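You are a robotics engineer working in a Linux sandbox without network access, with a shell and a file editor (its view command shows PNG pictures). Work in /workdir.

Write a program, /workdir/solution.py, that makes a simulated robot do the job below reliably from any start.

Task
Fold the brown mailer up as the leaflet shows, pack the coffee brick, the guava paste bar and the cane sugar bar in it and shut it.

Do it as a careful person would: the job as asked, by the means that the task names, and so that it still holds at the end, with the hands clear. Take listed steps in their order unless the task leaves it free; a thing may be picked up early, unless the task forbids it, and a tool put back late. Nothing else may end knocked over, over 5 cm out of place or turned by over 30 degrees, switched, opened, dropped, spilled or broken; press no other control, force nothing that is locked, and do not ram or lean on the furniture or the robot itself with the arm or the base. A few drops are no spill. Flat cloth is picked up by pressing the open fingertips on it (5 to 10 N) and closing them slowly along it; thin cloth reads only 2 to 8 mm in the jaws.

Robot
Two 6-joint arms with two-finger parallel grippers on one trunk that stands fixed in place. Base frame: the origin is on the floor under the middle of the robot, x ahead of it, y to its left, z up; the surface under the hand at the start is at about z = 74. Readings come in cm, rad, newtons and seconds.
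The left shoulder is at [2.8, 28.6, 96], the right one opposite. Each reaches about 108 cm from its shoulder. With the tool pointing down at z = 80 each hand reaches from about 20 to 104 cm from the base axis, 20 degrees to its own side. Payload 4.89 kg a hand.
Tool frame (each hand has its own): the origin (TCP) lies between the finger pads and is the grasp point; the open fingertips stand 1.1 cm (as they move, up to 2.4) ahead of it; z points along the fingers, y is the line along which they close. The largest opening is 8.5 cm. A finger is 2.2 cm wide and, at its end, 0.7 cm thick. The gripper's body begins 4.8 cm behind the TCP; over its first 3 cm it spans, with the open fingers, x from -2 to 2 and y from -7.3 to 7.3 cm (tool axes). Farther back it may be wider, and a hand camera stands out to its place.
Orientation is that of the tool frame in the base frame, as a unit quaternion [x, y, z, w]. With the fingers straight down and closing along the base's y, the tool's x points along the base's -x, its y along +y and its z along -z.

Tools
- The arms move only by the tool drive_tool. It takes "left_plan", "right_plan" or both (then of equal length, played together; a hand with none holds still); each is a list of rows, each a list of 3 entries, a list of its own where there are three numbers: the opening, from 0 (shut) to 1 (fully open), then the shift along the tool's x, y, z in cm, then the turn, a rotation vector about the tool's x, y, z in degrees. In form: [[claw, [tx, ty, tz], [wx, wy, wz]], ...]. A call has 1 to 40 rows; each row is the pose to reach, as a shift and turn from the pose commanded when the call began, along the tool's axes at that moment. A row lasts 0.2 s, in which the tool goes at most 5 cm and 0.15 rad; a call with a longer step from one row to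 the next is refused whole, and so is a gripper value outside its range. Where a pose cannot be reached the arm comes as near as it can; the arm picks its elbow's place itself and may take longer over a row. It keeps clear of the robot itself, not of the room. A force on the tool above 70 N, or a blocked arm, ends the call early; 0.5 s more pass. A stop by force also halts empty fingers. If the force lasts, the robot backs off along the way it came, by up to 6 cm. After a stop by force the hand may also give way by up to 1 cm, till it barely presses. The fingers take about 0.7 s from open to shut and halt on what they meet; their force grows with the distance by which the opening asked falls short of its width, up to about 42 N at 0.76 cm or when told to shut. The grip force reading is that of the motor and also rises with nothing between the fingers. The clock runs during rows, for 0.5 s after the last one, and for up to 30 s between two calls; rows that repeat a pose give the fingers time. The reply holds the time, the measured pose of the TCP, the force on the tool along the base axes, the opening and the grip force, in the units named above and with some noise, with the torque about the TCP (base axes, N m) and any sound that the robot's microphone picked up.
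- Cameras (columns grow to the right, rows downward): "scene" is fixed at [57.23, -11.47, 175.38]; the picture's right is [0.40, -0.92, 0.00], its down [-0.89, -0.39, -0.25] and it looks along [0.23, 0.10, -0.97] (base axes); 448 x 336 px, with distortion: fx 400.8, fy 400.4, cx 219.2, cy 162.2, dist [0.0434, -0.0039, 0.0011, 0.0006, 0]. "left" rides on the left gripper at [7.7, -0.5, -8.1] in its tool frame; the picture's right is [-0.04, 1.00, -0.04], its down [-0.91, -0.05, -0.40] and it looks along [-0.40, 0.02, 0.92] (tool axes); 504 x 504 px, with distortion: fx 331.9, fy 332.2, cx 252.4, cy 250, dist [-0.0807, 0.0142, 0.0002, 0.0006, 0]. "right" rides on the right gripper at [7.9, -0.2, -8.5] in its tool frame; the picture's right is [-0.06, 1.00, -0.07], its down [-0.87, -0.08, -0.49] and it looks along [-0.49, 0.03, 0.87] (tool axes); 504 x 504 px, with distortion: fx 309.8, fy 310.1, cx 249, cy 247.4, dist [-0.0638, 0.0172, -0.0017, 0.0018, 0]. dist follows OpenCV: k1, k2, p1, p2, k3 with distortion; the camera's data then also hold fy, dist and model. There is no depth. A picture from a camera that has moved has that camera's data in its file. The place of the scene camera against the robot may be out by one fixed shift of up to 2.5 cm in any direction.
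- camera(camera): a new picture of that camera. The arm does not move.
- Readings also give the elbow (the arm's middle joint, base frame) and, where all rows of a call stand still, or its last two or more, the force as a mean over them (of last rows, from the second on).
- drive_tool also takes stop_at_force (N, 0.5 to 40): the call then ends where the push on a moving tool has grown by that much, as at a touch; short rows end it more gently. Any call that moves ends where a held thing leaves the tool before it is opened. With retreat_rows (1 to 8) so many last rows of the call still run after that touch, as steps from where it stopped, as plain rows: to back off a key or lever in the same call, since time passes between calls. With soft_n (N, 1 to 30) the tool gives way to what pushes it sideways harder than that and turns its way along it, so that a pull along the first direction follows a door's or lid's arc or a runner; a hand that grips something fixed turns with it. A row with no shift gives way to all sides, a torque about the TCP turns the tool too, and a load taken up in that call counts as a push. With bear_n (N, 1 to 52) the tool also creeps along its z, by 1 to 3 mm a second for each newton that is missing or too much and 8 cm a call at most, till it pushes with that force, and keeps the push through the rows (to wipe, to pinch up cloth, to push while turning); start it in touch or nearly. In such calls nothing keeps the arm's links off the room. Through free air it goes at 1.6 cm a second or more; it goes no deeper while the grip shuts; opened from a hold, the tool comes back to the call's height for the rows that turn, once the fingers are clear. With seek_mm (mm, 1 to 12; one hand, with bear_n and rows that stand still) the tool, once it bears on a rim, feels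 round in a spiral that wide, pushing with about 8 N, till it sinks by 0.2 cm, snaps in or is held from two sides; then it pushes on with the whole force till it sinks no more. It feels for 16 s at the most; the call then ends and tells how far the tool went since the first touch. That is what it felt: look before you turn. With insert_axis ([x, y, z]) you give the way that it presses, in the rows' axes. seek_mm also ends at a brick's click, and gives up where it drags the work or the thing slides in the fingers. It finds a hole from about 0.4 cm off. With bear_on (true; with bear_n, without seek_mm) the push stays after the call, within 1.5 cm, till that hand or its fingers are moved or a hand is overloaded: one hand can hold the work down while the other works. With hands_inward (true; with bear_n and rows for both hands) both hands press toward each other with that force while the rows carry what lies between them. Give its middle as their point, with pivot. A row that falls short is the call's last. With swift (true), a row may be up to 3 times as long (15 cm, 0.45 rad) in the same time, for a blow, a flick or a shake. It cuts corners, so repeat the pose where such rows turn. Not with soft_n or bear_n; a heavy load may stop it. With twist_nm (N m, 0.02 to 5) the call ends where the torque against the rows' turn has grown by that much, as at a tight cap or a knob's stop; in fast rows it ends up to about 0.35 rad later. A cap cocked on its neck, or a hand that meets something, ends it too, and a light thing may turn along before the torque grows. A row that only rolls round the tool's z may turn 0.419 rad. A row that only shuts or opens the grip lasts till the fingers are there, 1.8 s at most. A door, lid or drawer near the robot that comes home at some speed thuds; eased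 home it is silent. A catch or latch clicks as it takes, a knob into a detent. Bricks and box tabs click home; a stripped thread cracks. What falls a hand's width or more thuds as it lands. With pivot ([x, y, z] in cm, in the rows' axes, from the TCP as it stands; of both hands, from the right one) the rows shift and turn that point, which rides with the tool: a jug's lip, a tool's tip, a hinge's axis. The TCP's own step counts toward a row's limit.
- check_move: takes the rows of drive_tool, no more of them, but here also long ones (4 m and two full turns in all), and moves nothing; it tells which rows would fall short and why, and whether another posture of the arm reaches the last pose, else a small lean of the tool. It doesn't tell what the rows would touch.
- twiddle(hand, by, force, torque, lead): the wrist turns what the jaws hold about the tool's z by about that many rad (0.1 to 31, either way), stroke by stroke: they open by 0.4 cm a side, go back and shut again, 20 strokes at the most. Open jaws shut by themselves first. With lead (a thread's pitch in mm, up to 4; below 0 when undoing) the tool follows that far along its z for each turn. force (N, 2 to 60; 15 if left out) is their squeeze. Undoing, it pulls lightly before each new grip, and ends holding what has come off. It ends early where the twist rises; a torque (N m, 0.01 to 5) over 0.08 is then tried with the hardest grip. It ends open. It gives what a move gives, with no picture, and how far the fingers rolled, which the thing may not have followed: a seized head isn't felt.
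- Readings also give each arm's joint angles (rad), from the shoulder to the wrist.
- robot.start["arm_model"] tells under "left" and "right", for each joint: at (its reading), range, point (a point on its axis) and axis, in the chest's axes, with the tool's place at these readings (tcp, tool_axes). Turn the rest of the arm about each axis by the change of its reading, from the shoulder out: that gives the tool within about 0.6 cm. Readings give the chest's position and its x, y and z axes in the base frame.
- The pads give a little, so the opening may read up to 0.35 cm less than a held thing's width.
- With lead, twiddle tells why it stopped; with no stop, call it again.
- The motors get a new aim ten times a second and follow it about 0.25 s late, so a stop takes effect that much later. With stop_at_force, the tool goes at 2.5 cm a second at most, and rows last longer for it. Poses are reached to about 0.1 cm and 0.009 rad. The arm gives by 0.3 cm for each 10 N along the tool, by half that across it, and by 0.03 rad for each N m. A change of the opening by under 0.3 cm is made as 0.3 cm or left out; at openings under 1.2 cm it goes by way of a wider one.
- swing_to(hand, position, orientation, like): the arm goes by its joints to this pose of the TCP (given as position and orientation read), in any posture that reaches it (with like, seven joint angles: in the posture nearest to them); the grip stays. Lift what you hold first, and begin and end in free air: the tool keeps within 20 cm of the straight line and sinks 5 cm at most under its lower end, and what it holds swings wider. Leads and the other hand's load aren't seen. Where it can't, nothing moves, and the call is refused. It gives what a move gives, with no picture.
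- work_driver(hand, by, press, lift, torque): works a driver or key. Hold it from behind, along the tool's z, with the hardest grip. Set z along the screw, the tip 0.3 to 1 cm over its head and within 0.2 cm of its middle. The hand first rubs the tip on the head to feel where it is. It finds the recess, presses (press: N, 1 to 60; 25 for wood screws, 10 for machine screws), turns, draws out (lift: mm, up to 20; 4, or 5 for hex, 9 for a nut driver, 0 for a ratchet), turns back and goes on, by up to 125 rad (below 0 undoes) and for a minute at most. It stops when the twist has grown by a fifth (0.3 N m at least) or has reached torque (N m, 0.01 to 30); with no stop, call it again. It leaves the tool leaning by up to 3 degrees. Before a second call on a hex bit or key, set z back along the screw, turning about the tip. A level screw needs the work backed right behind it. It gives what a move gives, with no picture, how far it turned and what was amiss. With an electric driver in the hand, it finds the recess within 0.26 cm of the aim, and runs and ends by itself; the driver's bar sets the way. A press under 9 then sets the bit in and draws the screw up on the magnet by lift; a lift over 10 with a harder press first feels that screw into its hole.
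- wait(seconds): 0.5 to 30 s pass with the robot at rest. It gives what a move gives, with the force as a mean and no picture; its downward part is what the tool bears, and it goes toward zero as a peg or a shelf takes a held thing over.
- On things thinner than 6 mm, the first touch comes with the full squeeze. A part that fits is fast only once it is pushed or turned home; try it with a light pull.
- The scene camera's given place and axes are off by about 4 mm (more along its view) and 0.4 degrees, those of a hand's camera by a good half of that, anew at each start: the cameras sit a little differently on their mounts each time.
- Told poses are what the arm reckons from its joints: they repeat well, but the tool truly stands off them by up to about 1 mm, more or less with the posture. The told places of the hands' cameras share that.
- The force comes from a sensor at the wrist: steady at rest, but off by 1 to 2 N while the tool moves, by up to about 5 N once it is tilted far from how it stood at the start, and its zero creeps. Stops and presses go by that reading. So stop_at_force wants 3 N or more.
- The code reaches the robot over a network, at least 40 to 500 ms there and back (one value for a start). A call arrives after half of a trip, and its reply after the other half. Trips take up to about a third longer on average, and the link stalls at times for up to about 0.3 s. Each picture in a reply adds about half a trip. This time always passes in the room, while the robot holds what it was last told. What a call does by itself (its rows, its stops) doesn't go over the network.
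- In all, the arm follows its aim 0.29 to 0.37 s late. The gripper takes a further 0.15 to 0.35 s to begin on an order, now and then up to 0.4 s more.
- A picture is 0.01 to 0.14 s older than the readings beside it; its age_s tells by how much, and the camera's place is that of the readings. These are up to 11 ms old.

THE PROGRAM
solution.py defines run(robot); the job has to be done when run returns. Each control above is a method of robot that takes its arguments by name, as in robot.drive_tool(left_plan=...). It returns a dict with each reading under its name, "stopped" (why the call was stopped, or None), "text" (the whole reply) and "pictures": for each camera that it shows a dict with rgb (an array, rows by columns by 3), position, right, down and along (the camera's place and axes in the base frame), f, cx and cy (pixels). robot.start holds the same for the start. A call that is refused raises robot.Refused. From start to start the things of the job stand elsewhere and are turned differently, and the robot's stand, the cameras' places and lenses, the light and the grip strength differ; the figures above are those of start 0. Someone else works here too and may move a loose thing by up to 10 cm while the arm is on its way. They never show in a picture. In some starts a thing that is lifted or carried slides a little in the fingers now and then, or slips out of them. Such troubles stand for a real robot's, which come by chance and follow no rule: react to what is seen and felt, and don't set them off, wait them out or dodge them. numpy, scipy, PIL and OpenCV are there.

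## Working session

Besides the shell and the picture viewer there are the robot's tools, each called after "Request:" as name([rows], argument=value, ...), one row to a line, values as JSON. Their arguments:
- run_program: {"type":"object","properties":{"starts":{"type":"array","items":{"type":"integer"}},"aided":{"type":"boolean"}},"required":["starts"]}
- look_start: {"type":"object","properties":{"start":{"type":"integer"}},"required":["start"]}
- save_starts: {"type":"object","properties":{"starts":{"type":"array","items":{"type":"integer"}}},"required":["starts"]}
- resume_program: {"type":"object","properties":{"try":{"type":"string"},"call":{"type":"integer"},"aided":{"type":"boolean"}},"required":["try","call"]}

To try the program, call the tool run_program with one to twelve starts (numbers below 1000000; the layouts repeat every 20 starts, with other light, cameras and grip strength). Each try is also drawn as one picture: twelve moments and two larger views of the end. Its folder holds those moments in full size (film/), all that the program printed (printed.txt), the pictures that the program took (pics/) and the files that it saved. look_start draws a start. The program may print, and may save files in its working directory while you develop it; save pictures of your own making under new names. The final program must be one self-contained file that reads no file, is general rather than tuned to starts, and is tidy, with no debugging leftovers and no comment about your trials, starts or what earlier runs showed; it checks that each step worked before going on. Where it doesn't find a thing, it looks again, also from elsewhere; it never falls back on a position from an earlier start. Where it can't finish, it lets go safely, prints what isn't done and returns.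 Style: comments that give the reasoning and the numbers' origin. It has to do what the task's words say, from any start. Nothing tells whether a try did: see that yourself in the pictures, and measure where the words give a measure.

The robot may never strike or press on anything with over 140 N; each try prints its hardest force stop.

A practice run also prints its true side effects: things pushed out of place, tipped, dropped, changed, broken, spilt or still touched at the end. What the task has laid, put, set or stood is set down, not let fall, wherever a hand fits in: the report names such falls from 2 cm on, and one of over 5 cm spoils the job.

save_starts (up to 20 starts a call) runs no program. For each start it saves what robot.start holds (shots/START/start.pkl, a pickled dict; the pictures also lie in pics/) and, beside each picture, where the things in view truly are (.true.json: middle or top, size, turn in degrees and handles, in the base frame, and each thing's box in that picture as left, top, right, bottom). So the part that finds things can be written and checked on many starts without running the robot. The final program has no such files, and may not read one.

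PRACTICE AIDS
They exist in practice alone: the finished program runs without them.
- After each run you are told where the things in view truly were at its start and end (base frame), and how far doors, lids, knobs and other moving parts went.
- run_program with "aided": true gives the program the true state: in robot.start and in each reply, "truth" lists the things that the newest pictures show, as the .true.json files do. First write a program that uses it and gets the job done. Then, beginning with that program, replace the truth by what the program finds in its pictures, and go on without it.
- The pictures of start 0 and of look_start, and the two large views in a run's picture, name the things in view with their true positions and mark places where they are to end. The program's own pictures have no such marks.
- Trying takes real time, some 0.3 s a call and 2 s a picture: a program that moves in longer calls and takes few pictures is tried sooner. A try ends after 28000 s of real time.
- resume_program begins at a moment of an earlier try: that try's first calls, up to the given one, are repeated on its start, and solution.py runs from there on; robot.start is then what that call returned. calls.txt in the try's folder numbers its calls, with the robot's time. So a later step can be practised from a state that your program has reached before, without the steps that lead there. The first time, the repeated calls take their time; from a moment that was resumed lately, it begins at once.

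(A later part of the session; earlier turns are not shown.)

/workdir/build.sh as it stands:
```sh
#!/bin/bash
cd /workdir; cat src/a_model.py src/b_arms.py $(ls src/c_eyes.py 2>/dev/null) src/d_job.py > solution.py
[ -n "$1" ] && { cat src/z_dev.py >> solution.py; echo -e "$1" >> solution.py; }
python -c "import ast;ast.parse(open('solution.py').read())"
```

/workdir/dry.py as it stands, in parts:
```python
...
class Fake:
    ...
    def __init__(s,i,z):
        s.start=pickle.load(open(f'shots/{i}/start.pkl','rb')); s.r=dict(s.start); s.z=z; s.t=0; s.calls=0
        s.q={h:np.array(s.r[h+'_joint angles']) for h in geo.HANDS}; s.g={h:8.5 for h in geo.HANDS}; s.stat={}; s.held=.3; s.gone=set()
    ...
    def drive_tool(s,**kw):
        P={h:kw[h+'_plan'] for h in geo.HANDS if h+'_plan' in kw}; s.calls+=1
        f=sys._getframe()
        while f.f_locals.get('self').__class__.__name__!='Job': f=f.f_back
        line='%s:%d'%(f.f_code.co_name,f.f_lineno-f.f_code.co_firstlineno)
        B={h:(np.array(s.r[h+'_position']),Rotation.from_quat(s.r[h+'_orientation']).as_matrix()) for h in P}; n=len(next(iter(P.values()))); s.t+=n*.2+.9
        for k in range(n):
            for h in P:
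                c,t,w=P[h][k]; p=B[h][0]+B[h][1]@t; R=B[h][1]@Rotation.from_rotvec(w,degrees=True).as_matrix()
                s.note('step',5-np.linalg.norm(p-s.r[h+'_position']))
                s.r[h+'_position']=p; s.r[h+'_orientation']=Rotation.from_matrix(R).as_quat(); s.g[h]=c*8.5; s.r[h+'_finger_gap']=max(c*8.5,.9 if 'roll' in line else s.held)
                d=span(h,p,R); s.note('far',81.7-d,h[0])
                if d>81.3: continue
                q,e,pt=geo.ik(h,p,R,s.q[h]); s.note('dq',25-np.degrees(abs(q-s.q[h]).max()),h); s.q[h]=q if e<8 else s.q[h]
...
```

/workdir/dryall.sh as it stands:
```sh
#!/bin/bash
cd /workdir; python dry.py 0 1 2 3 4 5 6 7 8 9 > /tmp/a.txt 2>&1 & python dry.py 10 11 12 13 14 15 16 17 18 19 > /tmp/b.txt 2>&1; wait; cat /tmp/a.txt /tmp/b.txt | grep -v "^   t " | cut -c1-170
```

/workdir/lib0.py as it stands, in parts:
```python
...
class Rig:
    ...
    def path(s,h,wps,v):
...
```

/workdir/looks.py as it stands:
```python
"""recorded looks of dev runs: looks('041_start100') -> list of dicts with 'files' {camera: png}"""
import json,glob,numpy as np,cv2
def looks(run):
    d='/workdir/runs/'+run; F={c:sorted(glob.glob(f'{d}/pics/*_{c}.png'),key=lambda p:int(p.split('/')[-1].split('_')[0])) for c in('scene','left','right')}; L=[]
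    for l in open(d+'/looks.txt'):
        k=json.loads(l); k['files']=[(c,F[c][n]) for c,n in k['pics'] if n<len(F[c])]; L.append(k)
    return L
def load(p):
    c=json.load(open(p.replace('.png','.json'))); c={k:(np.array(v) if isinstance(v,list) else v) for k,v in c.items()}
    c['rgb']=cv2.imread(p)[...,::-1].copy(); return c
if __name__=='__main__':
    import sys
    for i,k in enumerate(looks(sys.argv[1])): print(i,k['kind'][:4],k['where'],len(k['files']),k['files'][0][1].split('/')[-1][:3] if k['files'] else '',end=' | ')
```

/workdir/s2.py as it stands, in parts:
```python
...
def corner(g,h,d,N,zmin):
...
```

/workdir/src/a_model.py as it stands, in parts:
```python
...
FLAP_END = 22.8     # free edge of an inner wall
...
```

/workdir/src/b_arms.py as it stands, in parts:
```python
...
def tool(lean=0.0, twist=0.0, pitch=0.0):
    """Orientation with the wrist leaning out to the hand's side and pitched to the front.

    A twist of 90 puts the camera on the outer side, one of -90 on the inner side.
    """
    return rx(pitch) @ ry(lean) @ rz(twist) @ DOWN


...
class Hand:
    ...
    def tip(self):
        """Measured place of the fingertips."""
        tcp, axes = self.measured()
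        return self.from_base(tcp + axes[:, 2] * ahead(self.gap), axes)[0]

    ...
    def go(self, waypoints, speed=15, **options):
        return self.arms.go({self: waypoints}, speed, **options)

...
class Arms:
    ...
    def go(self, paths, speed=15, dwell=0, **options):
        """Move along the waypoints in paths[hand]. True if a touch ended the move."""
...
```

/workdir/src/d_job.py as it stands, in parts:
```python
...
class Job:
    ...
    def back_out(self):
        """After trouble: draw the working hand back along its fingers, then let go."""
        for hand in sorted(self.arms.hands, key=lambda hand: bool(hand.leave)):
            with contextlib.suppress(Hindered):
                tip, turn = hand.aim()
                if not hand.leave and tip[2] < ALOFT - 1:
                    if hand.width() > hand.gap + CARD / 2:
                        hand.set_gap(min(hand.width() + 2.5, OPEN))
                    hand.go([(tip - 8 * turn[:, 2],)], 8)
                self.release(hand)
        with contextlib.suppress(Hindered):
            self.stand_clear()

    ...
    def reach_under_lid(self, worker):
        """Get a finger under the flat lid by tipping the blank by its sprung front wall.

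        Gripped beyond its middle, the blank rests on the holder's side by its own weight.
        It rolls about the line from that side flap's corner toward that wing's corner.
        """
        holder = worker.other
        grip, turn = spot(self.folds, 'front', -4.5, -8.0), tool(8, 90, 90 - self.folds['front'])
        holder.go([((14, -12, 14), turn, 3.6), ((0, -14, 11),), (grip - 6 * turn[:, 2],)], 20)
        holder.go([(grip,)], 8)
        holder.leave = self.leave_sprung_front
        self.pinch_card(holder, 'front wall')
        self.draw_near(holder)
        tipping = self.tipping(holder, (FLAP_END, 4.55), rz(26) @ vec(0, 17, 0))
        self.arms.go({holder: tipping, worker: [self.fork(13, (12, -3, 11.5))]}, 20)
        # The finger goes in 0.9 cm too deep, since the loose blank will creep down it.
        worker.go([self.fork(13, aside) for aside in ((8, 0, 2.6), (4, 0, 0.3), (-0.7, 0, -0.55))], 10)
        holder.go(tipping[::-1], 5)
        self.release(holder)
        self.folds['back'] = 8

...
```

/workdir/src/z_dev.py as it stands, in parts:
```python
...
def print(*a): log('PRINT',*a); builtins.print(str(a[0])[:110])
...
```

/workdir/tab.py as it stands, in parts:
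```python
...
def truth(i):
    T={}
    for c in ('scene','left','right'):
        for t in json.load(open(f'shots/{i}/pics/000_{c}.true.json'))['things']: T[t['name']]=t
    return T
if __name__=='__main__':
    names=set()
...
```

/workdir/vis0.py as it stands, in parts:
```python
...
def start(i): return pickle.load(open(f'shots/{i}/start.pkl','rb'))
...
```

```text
truly, parts that move: brown mailer left inner wall turns from 90 (shut) to 0 (open) degrees: -0 at the start, -0 to 108.7 on the way, 84.7 at the end; brown mailer left wall top turns from 90 (shut) to 0 (open) degrees: -0 at the start, -0.3 to 97.2 on the way, 94.7 at the end; brown mailer left outer wall turns from 90 (shut) to 0 (open) degrees: -0 at the start, -0 to 90.4 on the way, 89.6 at the end; brown mailer left front ear turns from 90 (shut) to 0 (open) degrees: -0 at the start, -72.3 to 167.4 on the way, 89.5 at the end; brown mailer left back ear turns from 90 (shut) to 0 (open) degrees: 0 at the start, -78 to 163.6 on the way, 89.5 at the end; brown mailer left lid wing turns from 90 (shut) to 0 (open) degrees: 0 at the start, -0.6 to 172 on the way, 95.3 at the end; brown mailer front wall turns from 90 (shut) to 0 (open) degrees: 0 at the start, 0 to 161.2 on the way, 89.2 at the end; brown mailer back wall turns from 90 (shut) to 0 (open) degrees: -0 at the start, -0 to 162.6 on the way, 91.1 at the end
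The mailer is folded, packed and shut.

start 1019: the program ran to its end; ended at 662 s after 328 calls; force stops 0; side effects: none; picture: runs/049_start1019/film.png
truly, at the start (base frame, cm): brown mailer middle [75.8, 18.9, 74.9], turned -96.0 degrees; coffee brick middle [88.6, -4.7, 75.8], turned 141.0 degrees; brown mailer inside top [76.2, 18.9, 75.1], turned -96.0 degrees; guava paste bar middle [62.2, 34.1, 75.6], turned -173.0 degrees; cane sugar bar middle [97.8, -8.7, 75.7], turned -23.0 degrees; brown mailer left inner wall middle [77.8, 38.5, 74.9], turned to -0.0 degrees (shut 90.0, open 0.0); brown mailer left front ear middle [68.7, 31.0, 74.9], turned to -0.0 degrees (shut 90.0, open 0.0); brown mailer left wall top middle [77.4, 35.0, 74.9], turned to -0.0 degrees (shut 90.0, open 0.0); brown mailer left outer wall middle [77.1, 31.5, 74.9], turned to -0.0 degrees (shut 90.0, open 0.0); brown mailer right inner wall middle [73.8, -0.6, 74.9], turned to -0.0 degrees (shut 90.0, open 0.0); brown mailer right front ear middle [66.4, 8.6, 74.9], turned to -0.0 degrees (shut 90.0, open 0.0); brown mailer right wall top middle [74.2, 2.8, 74.9], turned to -0.0 degrees (shut 90.0, open 0.0); brown mailer front wall middle [67.5, 19.8, 74.9], turned to 0.0 degrees (shut 90.0, open 0.0); brown mailer left back ear middle [85.1, 29.3, 74.9], turned to 0.0 degrees (shut 90.0, open 0.0); brown mailer right outer wall middle [74.5, 6.4, 74.9], turned to -0.0 degrees (shut 90.0, open 0.0); brown mailer back wall middle [84.2, 18.1, 74.9], turned to -0.0 degrees (shut 90.0, open 0.0)
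truly, at the end (base frame, cm): brown mailer middle [69.8, 15.7, 74.9], turned -91.0 degrees; brown mailer left wall top middle [69.8, 24.7, 81.4], turned to 88.2 degrees (shut 90.0, open 0.0); brown mailer right wall top middle [69.7, 6.7, 81.4], turned to 90.9 degrees (shut 90.0, open 0.0); brown mailer left outer wall middle [69.8, 25.0, 78.2], turned to 89.6 degrees (shut 90.0, open 0.0); brown mailer right outer wall middle [69.7, 6.3, 78.2], turned to 89.6 degrees (shut 90.0, open 0.0); brown mailer left inner wall middle [69.8, 24.3, 78.3], turned to 91.2 degrees (shut 90.0, open 0.0); brown mailer right inner wall middle [69.7, 7.1, 78.3], turned to 88.5 degrees (shut 90.0, open 0.0); brown mailer right lid wing middle [69.8, 7.7, 78.8], turned to 95.9 degrees (shut 90.0, open 0.0); brown mailer left lid wing middle [70.0, 23.6, 78.8], turned to 97.4 degrees (shut 90.0, open 0.0); brown mailer lid middle [69.8, 15.7, 81.2], turned to 91.4 degrees (shut 90.0, open 0.0); brown mailer back wall middle [74.8, 15.6, 78.2], turned to 91.1 degrees (shut 90.0, open 0.0); brown mailer tuck flap middle [64.9, 15.7, 78.1], turned to 88.2 degrees (shut 90.0, open 0.0); brown mailer front wall middle [64.6, 15.7, 78.2], turned to 89.3 degrees (shut 90.0, open 0.0)
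truly, parts that move: brown mailer left inner wall turns from 90 (shut) to 0 (open) degrees: -0 at the start, -0 to 109.8 on the way, 91.2 at the end; brown mailer left front ear turns from 90 (shut) to 0 (open) degrees: -0 at the start, -71 to 165.5 on the way, 89.4 at the end; brown mailer left wall top turns from 90 (shut) to 0 (open) degrees: -0 at the start, -0.4 to 97.2 on the way, 88.2 at the end; brown mailer left outer wall turns from 90 (shut) to 0 (open) degrees: -0 at the start, -0 to 90.4 on the way, 89.6 at the end; brown mailer right inner wall turns from 90 (shut) to 0 (open) degrees: -0 at the start, -0 to 109.1 on the way, 88.5 at the end; brown mailer right front ear turns from 90 (shut) to 0 (open) degrees: -0 at the start, -71 to 165.4 on the way, 89.4 at the end; brown mailer right wall top turns from 90 (shut) to 0 (open) degrees: -0 at the start, -0 to 96.8 on the way, 90.9 at the end; brown mailer front wall turns from 90 (shut) to 0 (open) degrees: 0 at the start, 0 to 160.7 on the way, 89.3 at the end
The mailer is folded, packed and shut.
```

```bash
cd /workdir; ls runs/049_start1012 runs/049_start1012/film; tail -48 runs/049_start1012/calls.txt | head -24 | cut -c1-170; ls runs/049_start1002/pics | tail -3; cat show.py | head -20
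```

```text
runs/049_start1012:
calls.txt
film
film.png
pics
printed.txt
solution.py

runs/049_start1012/film:
00_0s.png
01_29s.png
02_62s.png
03_101s.png
04_132s.png
05_175s.png
06_246s.png
07_295s.png
08_350s.png
09_382s.png
10_411s.png
11_442s.png
180 371.1 s drive_tool
181 371.2 s camera
182 371.3 s camera
183 371.4 s camera
184 375.9 s drive_tool
185 377.6 s drive_tool
186 380.7 s drive_tool
187 381.6 s drive_tool
188 381.7 s camera
189 381.8 s camera
190 381.9 s camera
191 385.6 s drive_tool
192 386.6 s drive_tool
193 388.9 s drive_tool
194 393.6 s drive_tool
195 395.4 s drive_tool
196 396.5 s drive_tool
197 398.2 s drive_tool
198 399.2 s drive_tool
199 400.2 s drive_tool
200 401.2 s drive_tool
201 402.2 s drive_tool
202 405.7 s drive_tool
203 406.9 s drive_tool
356_left.png
357_right.json
357_right.png
import sys,cv2,numpy as np
from looks import *
L=looks(sys.argv[1]); H=int(sys.argv[2]); T=[]
for i in map(int,sys.argv[3:]):
    ims=[cv2.imread(f) for c,f in L[i]['files']]; ims=[cv2.resize(m,(m.shape[1]*H//m.shape[0],H),interpolation=cv2.INTER_AREA) for m in ims]
    t=np.hstack(ims); cv2.putText(t,str(i),(3,15),0,.6,(0,255,255),2); T.append(t)
rows=[[]]
for t in T:
    if sum(j.shape[1] for j in rows[-1])+t.shape[1]>1700: rows.append([])
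    rows[-1].append(t)
rows=[np.hstack(r) for r in rows]; W=max(r.shape[1] for r in rows)
cv2.imwrite('v/a.png',np.vstack([np.pad(r,((0,0),(0,W-r.shape[1]),(0,0))) for r in rows]))
```

View /workdir/runs/049_start1012/film.png

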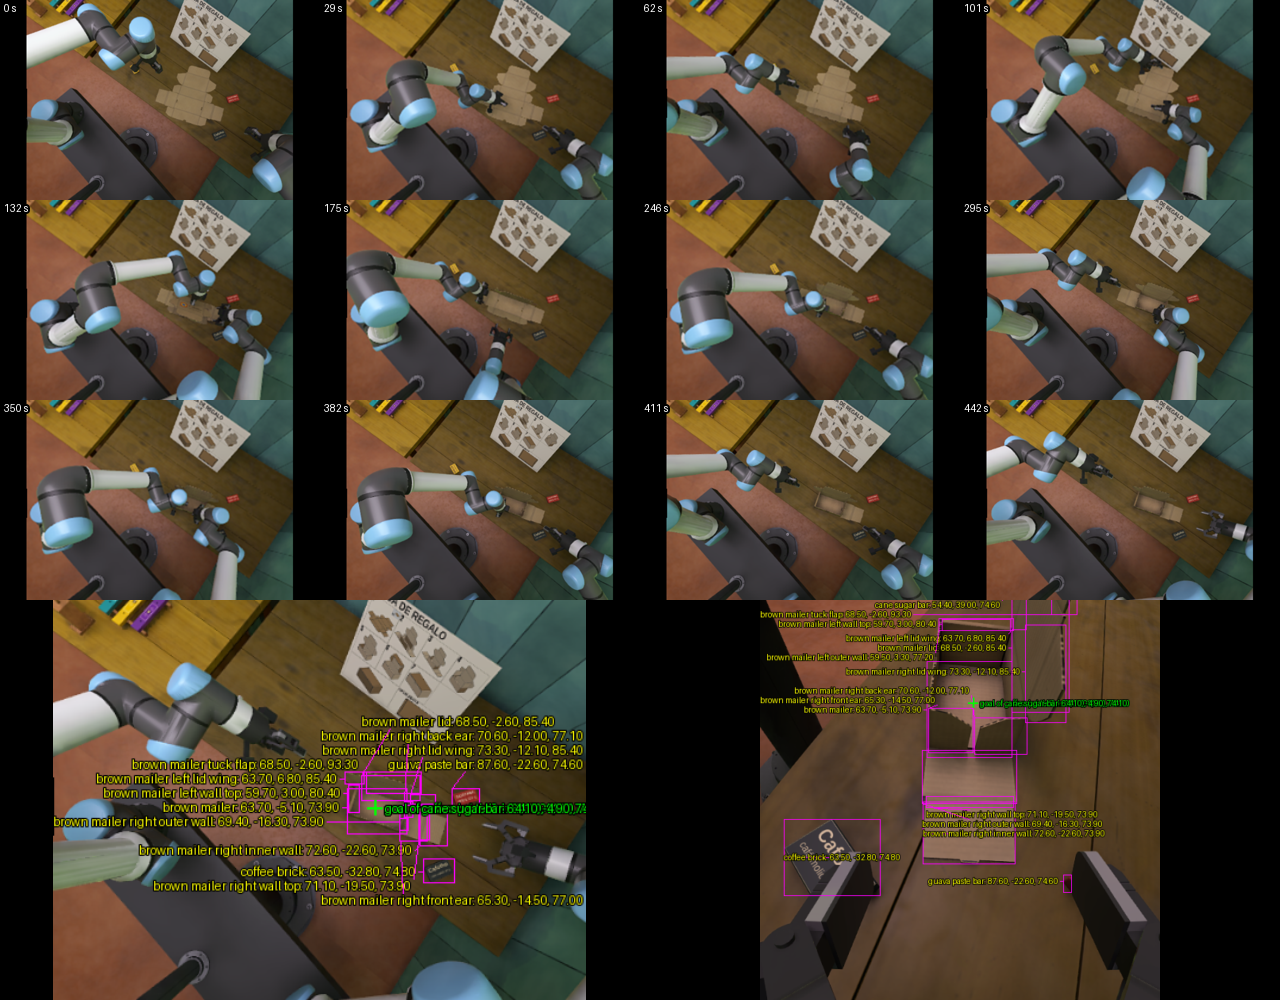

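```bash
cd /workdir && cat runs/042_start212/printed.txt; grep -n "!!" runs/042_start212/log.txt | cut -c1-200 | head; ls runs/042_start212/film; python - <<'EOF'
import cv2,numpy as np,glob
a=[cv2.imread(f) for f in ['runs/049_start1012/film/08_350s.png','runs/049_start1012/film/11_442s.png',sorted(glob.glob('runs/042_start212/film/*'))[6]]]
print(a[0].shape); cv2.imwrite('v/a.png',np.hstack(a))
EOF
sed -n 160,180p runs/049_start1012/calls.txt | tr '\n' ';'; sed -n 203,230p runs/049_start1012/calls.txt | tr '\n' ';'
```

```text
Trouble: the coffee brick is not between the fingers.
Trouble: the cane sugar bar is not between the fingers.
The mailer is folded, packed and shut.
68:  73 leave_press:1 r 17.39 0.35 1.65 F1 1 0 g7.65 !! LEFT
86:  93 raise_front:15 r -0.06 -2.43 4.33 F0 0 1 g7.20 front=132 fear+=-36 fear-=-36 !! LEFT
88:  95 leave_press:1 l 17.65 -0.08 1.69 F-1 1 0 g7.67 !! LEFT
146:  166 seat_tab:4 l 8.13 -1.04 6.31 F-7 0 10 g0.00 top-=93 inner-=87 !! heard: click
172:  197 seat_tab:4 r 8.34 -1.08 6.62 F-3 -3 21 g0.00 top+=95 inner+=84 !! heard: click
189:  215 carry_in:31 r 24.96 -2.69 3.95 F0 0 0 g4.55 !! LEFT
249:  279 carry_in:31 l 27.64 0.80 3.97 F0 0 0 g3.55 !! LEFT
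271:  304 carry_in:50 l -0.40 0.39 2.78 F0 0 0 g4.12 !! TOUCH
317:  358 shut_lid:36 l 2.03 -6.52 5.76 F-1 -1 3 g8.53 lid=92 tuck=88 !! TOUCH
320:  361 leave_press:1 r 9.84 -0.97 7.64 F0 0 0 g5.08 !! LEFT
00_0s.png
01_63s.png
02_114s.png
03_202s.png
04_304s.png
05_378s.png
06_462s.png
07_511s.png
08_603s.png
09_699s.png
10_736s.png
11_785s.png
(400, 640, 3)
160 318.5 s drive_tool;161 320.0 s drive_tool;162 322.5 s drive_tool;163 328.4 s drive_tool;164 332.0 s drive_tool;165 334.7 s drive_tool;166 343.4 s drive_tool;167 346.0 s drive_tool;168 347.7 s drive_tool;169 350.4 s drive_tool;170 351.9 s drive_tool;171 354.2 s drive_tool;172 355.2 s drive_tool;173 357.1 s drive_tool;174 358.8 s drive_tool;175 361.3 s drive_tool;176 361.4 s camera;177 361.5 s camera;178 361.6 s camera;179 364.7 s drive_tool;180 371.1 s drive_tool;203 406.9 s drive_tool;204 406.9 s camera;205 410.9 s drive_tool;206 410.9 s camera;207 411.0 s camera;208 411.1 s camera;209 412.9 s camera;210 413.0 s camera;211 413.1 s camera;212 417.6 s drive_tool;213 419.2 s drive_tool;214 422.3 s drive_tool;215 423.2 s drive_tool;216 423.2 s camera;217 423.4 s camera;218 423.5 s camera;219 427.3 s drive_tool;220 428.3 s drive_tool;221 430.7 s drive_tool;222 435.4 s drive_tool;223 436.3 s drive_tool;224 437.4 s drive_tool;225 439.1 s drive_tool;226 440.9 s drive_tool;227 442.0 s drive_tool;
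```

View /workdir/v/a.png

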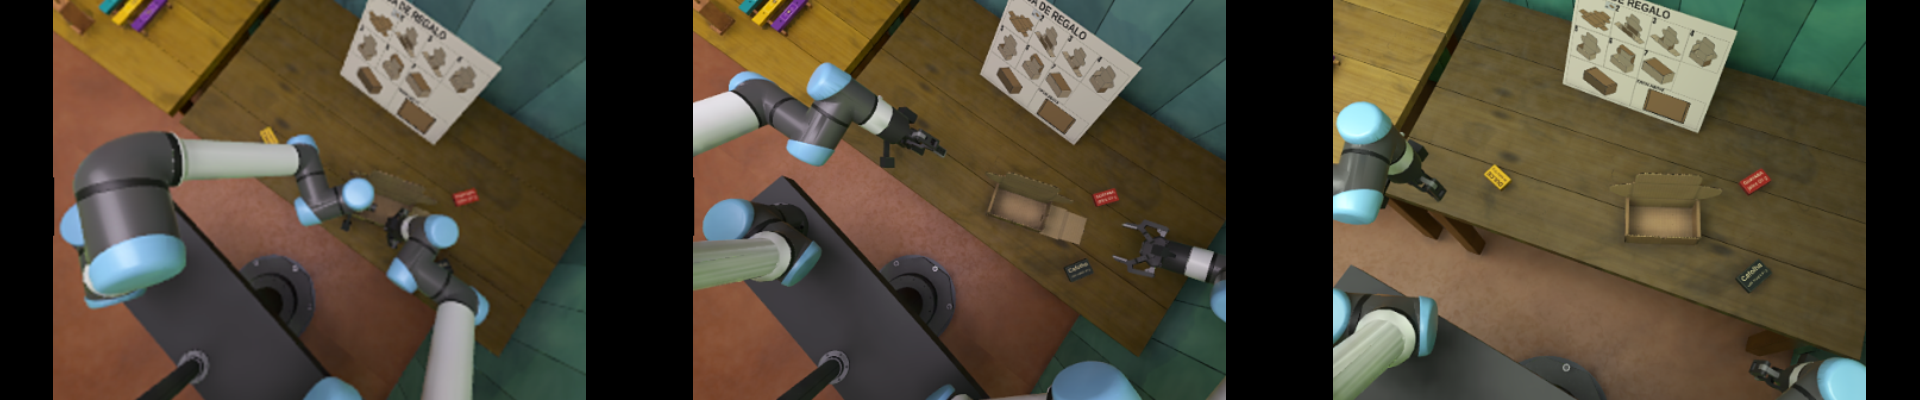

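```bash
cd /workdir; cat tab.py | head -20; cat > ortho.py <<'EOF'
import pickle,cv2,numpy as np,sys,os
from tab import truth
def ortho(i,S=2.0,x0=10,x1=140,y0=-110,y1=70):
    s=pickle.load(open(f'shots/{i}/start.pkl','rb')); T=truth(i); z=T['brown mailer']['centre'][2]-.15
    X,Y=np.meshgrid(np.arange(x1,x0,-1/S),np.arange(y1,y0,-1/S),indexing='ij'); P=np.dstack([X,Y,X*0+z]); out=np.zeros((*X.shape,3),np.uint8)
    for c in('left','right','scene'):
        p=s['pictures'][c]; q=(P-p['position'])@np.array([p['right'],p['down'],p['along']]).T; u=q[...,:2]/np.maximum(q[...,2:],1); r=(u**2).sum(-1,keepdims=True); d=p['dist']
        u=u*(1+d[0]*r+d[1]*r*r)*p['f']+[p['cx'],p['cy']]; h,w=p['rgb'].shape[:2]; ok=(u>0).all(-1)&(u<[w-1,h-1]).all(-1)&(r[...,0]<2)
        out[ok]=cv2.remap(p['rgb'][...,::-1].copy(),np.float32(u),None,cv2.INTER_LINEAR)[ok]
    return out
if __name__=='__main__':
    L=[]
    for i in range(20):
        o=ortho(i,1.8); o=np.uint8(255*(o/255)**.7)
        for y in range(-100,70,20): cv2.line(o,(int((70-y)*1.8),0),(int((70-y)*1.8),300 if y==-60 else 8),(255,255,255),1)
        cv2.putText(o,str(i),(3,25),0,.7,(0,255,255),2); L.append(o)
    cv2.imwrite('v/a.png',np.vstack([np.hstack(L[k:k+5]) for k in range(0,20,5)]))
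EOF
python ortho.py
```

```text
import json,glob,numpy as np
def truth(i):
    T={}
    for c in ('scene','left','right'):
        for t in json.load(open(f'shots/{i}/pics/000_{c}.true.json'))['things']: T[t['name']]=t
    return T
if __name__=='__main__':
    names=set()
    for i in range(20):
        T=truth(i); names|=set(T)
        m=T['brown mailer']
        print(i,m['centre'],m['size'],m['yaw'],m['foot_top_z'],T['brown mailer inside']['size'],'|',*[ (T[n]['centre'][:2],T[n]['size'],T[n]['yaw']) if n in T else None for n in ('coffee brick','guava paste bar','cane sugar bar')])
    print(sorted(names))
    for i in (4,):
        for n,t in truth(i).items(): 
            t.pop('box',0); print(t)
```

View /workdir/v/a.png

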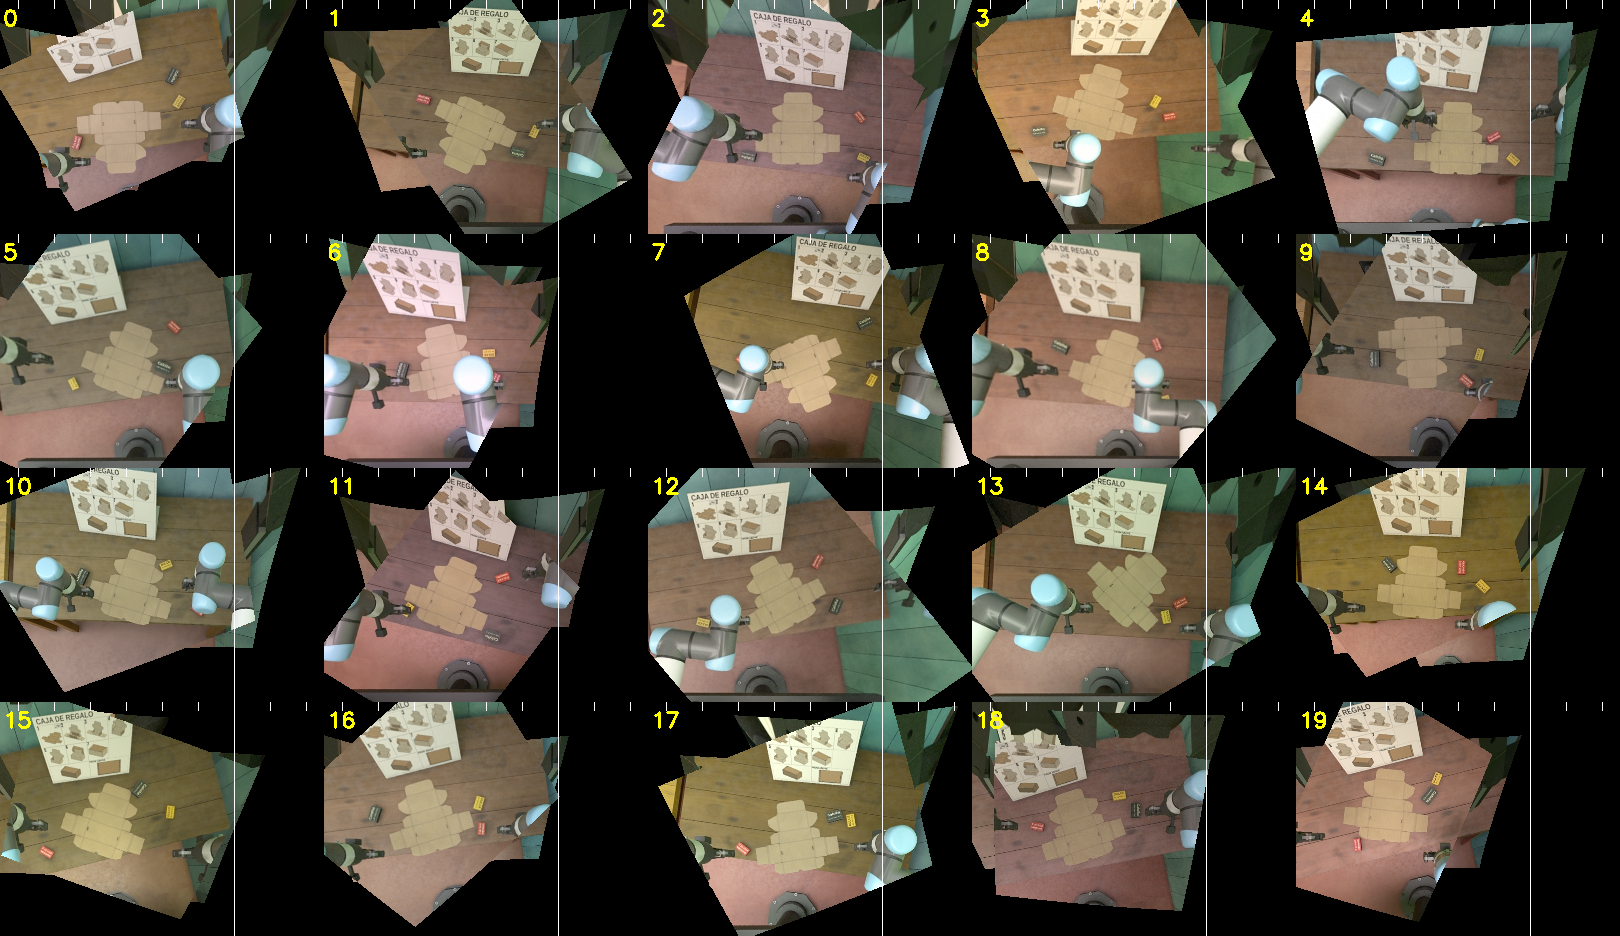

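```bash
cd /workdir && cat > wall.py <<'EOF'
import pickle,cv2,numpy as np,os,json
from tab import truth
from ortho import ortho
R={}
for i in range(20):
    m=truth(i)['brown mailer']; c=np.array(m['centre'][:2]); res=[]
    for j in (i,i+20,i+40):
        if not os.path.exists(f'shots/{j}'): continue
        o=ortho(j,3); g=cv2.cvtColor(o,cv2.COLOR_BGR2GRAY); ok=cv2.erode(np.uint8(o.max(2)>0),np.ones((9,9)))
        e=(cv2.morphologyEx(g,cv2.MORPH_BLACKHAT,np.ones((5,5)))/(g+10.)).clip(0,.2)*ok
        r,cc=np.nonzero(e>.03); P=np.c_[140-r/3,70-cc/3]-c; w=e[r,cc]; k=(P[:,0]<30)&(P[:,0]>-25)
        A=np.arange(-20,20,.25); sc=[(np.diff(np.histogram(P[k]@[np.cos(a),np.sin(a)]+np.random.rand(k.sum())*.3,np.arange(-50,50,.5),weights=w[k])[0])**2).sum() for a in np.radians(A)]
        a=np.radians(A[np.argmax(sc)]); f=np.array([np.cos(a),np.sin(a)]); rt=np.array([np.sin(a),-np.cos(a)])
        U,V=np.meshgrid(np.arange(40,80,.5),np.arange(-8,45,.5)); Q=c+U[...,None]*rt+V[...,None]*f
        s=cv2.remap(o,np.float32(np.dstack([(70-Q[...,1])*3,(140-Q[...,0])*3])),None,cv2.INTER_NEAREST).astype(float); val=s.max(2)>0
        h=np.log(s[...,1]+8)-np.log(s[...,2]+8); d=((h[:,2:]-h[:,:-2]).clip(0,.3)*(val[:,2:]&val[:,:-2])).sum(0)
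        res.append((d.max().round(),np.degrees(a).round(1),U[0,1+d.argmax()]))
        if j in(1,3,7,12,13):
            p=pickle.load(open(f'shots/{j}/start.pkl','rb'))['pictures']['scene']['position']; U,V=np.meshgrid(np.arange(5,60,.25),np.arange(-45,-25,.5)); Q=c+U[...,None]*rt+V[...,None]*f
            s=cv2.remap(o,np.float32(np.dstack([(70-Q[...,1])*3,(140-Q[...,0])*3])),None,cv2.INTER_NEAREST).astype(float); h=np.log(s[...,1]+8)-np.log(s[...,2]+8); u=U[0,2+(h[:,4:]-h[:,:-4]).sum(0).argmax()]
            pu=(np.array(p[:2])-c)@rt; print('   wall',pu+(u-pu)*p[2]/(p[2]-m['centre'][2]))
    R[i]=[float(x) for x in max(res)[1:]]; print(i,m['yaw'],*max(res))
json.dump(R,open('wall.json','w'))
EOF
python wall.py | paste -sd'|'
```

```text
0 93.0 32.0 9.0 65.5|   wall 76.69195856298913|1 66.0 10.0 -6.8 66.5|2 -90.0 28.0 -7.0 68.5|   wall 76.75293136844391|3 -107.0 19.0 5.0 70.0|4 -92.0 22.0 -2.0 54.5|5 -110.0 29.0 8.2 61.0|6 -78.0 6.0 -1.0 48.0|   wall 78.56487624449412|7 112.0 6.0 -11.2 56.0|8 -108.0 32.0 -4.2 60.0|9 93.0 24.0 -6.8 69.0|10 -106.0 13.0 -2.5 66.0|11 -112.0 8.0 -14.0 47.5|   wall 63.813632533050296|12 -62.0 21.0 9.5 56.0|   wall 64.93973570133788|13 -135.0 32.0 -3.5 60.0|14 -95.0 19.0 3.7 66.5|15 -109.0 22.0 14.0 70.5|16 -73.0 17.0 7.3 66.0|17 -82.0 15.0 -8.0 62.0|18 -72.0 29.0 11.2 64.0|19 -96.0 23.0 14.0 71.5
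```

```bash
cd /workdir && cat > wall_extra.py <<'EOF'
import json
WALL=json.load(open('wall.json')); WALL['6'][1]=62; WALL['7'][1]=71; WALL['11'][1]=66; WALL['1'][1]=69
_caps=caps
def caps(h,q,gap):
    C=_caps(h,q,gap)
    if h=='right':
        a,e=WALL[str(i)]; a=np.radians(a); rt=np.array([np.sin(a),-np.cos(a),0]); c=np.array(T['brown mailer']['centre']); line=sys._getframe(1).f_locals.get('line') or sys._getframe(2).f_locals.get('line')
        pt=geo.fk(h,q)[3]
        for n,p in(('el',pt[3]),('w1',pt[4]),('w2',pt[5]),('w3',C['w3'][0])):
            v=e+7-(p-c)@rt-6; k=line.split(':')[0]
            if v<WC.setdefault(i,{}).get(k,(99,))[0]: WC[i][k]=(v,line,n)
    return C
WC={}
import atexit
atexit.register(lambda:[print('W',i,'%.0f'%(WALL[str(i)][1]+7),*['%.1f %s %s,'%v for v in sorted(d.values())[:5] if v[0]<7]) for i,d in WC.items()])
EOF
ls dry_extra.py 2>/dev/null; cp wall_extra.py dry_extra.py; ./dryall.sh | grep "^W"
```

```text
W 0 72
W 1 76
W 2 76
W 3 77
W 4 62 1.7 lift_flap:19 w1, 5.8 fold_wing:13 w1,
W 5 68
W 6 69 4.4 lift_flap:19 w1,
W 7 78
W 8 67
W 9 76
W 10 73
W 11 73
W 12 63 0.7 lift_flap:19 w1, 6.0 fold_wing:13 w1,
W 13 67 4.0 lift_flap:19 w1,
W 14 74
W 15 78
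W 16 73
W 17 69 6.3 lift_flap:19 w1,
W 18 71 6.6 lift_flap:19 w1,
W 19 78
```

```bash
cd /workdir && python - <<'EOF'
p='src/d_job.py'; s=open(p).read()
s=s.replace("""        self.arms.go({holder: tipping,
                      worker: [((28, -1, 8), tool(55, -90, 5), 0), ((25.5, -1, 3.6),)]}, 20)
        worker.go([((23, -1, 2.7),), ((20.5, -1, 2),)], 8)
""","""        # The hand leans over only as it goes in, so that the forearm keeps off the room's wall.
        way = [((x, -1, z), tool(lean, -90, 5), 0)
               for x, z, lean in ((25.3, 8, 42), (24.8, 3.6, 46), (23, 2.7, 52), (20.5, 2, 55))]
        self.arms.go({holder: tipping, worker: way[:2]}, 20)
        worker.go(way[2:], 8)
""")
s=s.replace("""                    hand.go([(tip - 8 * turn[:, 2],)], 8)
""","""                    x, y, z = tip - 8 * turn[:, 2]
                    hand.go([((min(x, max(tip[0], FLAP_END)), y, z),)], 8)
""").replace('''"""After trouble: draw the working hand back along its fingers, then let go."""''','''"""After trouble: draw the working hand back along its fingers, then let go.

        It goes no farther out than the blank, since the table stands in a corner.
        """''')
open(p,'w').write(s)
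EOF
sed -i 's/if v\[0\]<7\]/if v[0]<12]/' dry_extra.py; ./dryall.sh | grep "^W.*,\|fold_side"; rm dry_extra.py
python - <<'EOF'
import cv2,numpy as np,glob
F=sorted(glob.glob('runs/049_start1002/pics/*.png'))[-5:]; print(F)
cv2.imwrite('v/a.png',np.hstack([cv2.resize(m,(m.shape[1]*336//m.shape[0],336),interpolation=cv2.INTER_AREA) for m in map(cv2.imread,[F[0],F[1],F[3]])]))
print([f.split('/')[-1][:5] for f in sorted(glob.glob('runs/049_start1002/pics/*.png'))[-16:]])
EOF
tail -22 runs/049_start1002/calls.txt | awk '{printf "%s ",substr($4,1,1)}'
```

```text
W 4 62 5.8 fold_wing:13 w1, 6.8 lift_flap:23 w1, 8.4 fold_ear:18 w1, 9.7 reach_under_lid:14 w1, 9.7 hold_front:11 w1,
W 5 68 11.8 reach_under_lid:14 w1,
W 6 69 9.2 lift_flap:23 w1, 9.6 fold_wing:13 w1, 11.4 fold_ear:18 w1, 11.6 fold_tuck:18 w1, 11.9 stand_clear:9 w1,
W 8 67 10.7 fold_wing:11 w1, 11.2 fold_ear:18 w1, 12.0 reach_under_lid:14 w1,
   fold_side right | gift 0.1 coff lift_flap:23
W 11 73 9.3 close_in:16 w1, 9.3 stand_clear:9 w1, 9.3 carry_in:30 w1, 9.8 rest:4 w1, 11.5 survey:8 w1,
W 12 63 5.7 lift_flap:23 w1, 6.0 fold_wing:13 w1, 7.4 fold_ear:18 w1, 9.2 fold_tuck:18 w1, 10.0 leave_press:3 w1,
W 13 67 8.8 fold_wing:13 w1, 9.1 lift_flap:23 w1,
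W 17 69 11.2 lift_flap:23 w1, 11.3 fold_wing:13 w1,
W 18 71 11.6 lift_flap:23 w1, 11.7 fold_wing:13 w1,
['runs/049_start1002/pics/350_right.png', 'runs/049_start1002/pics/352_left.png', 'runs/049_start1002/pics/354_left.png', 'runs/049_start1002/pics/356_left.png', 'runs/049_start1002/pics/357_right.png']
['330_l', '332_l', '333_r', '337_s', '339_s', '340_l', '341_r', '343_s', '345_l', '347_l', '349_l', '350_r', '352_l', '354_l', '356_l', '357_r']
c d c c c d c d c d c d c c d c d c d c c d 
```

View /workdir/v/a.png

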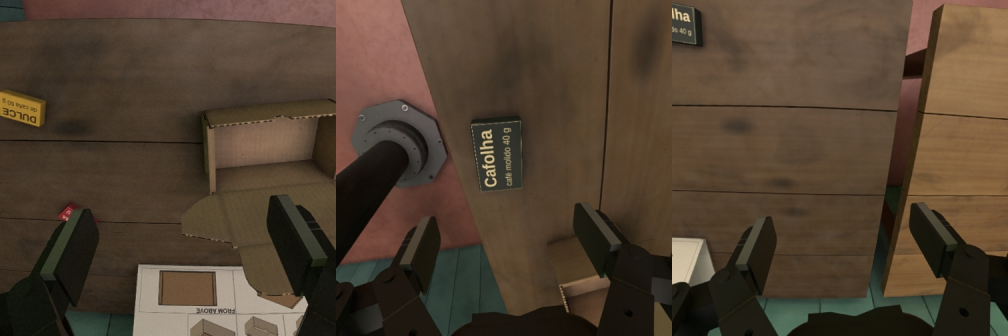

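```bash
cd /workdir && cat gl.py looks.py; python -c "
import json;print(json.load(open('runs/049_start1002/pics/354_left.json')).keys())"; ./build.sh "TRIES=2"
```

```text
import sys,re,glob
for f in sorted(glob.glob('runs/%s*/log.txt'%sys.argv[1])):
    out=[];cur=''
    for l in open(f):
        w=l.split()
        if l.startswith('STEP') and 'pack' in l: out.append('\n  '+w[3][:3])
        elif l.startswith(' G') and ('close_in' in l or 'carry_in' in l):
            m=re.search(r'err (.*)',l); out.append('|'+('H ' if 'carry_in' in l else '')+(re.sub(r' sl-?0$','',m.group(1)).replace('0.','.') if m else 'NONE'))
        elif 'carry_in' in l and re.search(r'carry_in:(29) ',l): out.append('|'+w[8])
        elif 'PRINT Trouble' in l: out.append('|TROUBLE')
    print(f[5:17],*out)
"""recorded looks of dev runs: looks('041_start100') -> list of dicts with 'files' {camera: png}"""
import json,glob,numpy as np,cv2
def looks(run):
    d='/workdir/runs/'+run; F={c:sorted(glob.glob(f'{d}/pics/*_{c}.png'),key=lambda p:int(p.split('/')[-1].split('_')[0])) for c in('scene','left','right')}; L=[]
    for l in open(d+'/looks.txt'):
        k=json.loads(l); k['files']=[(c,F[c][n]) for c,n in k['pics'] if n<len(F[c])]; L.append(k)
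    return L
def load(p):
    c=json.load(open(p.replace('.png','.json'))); c={k:(np.array(v) if isinstance(v,list) else v) for k,v in c.items()}
    c['rgb']=cv2.imread(p)[...,::-1].copy(); return c
if __name__=='__main__':
    import sys
    for i,k in enumerate(looks(sys.argv[1])): print(i,k['kind'][:4],k['where'],len(k['files']),k['files'][0][1].split('/')[-1][:3] if k['files'] else '',end=' | ')
dict_keys(['position', 'right', 'down', 'along', 'f', 'cx', 'cy', 'fy', 'dist', 'model', 'age_s'])
```

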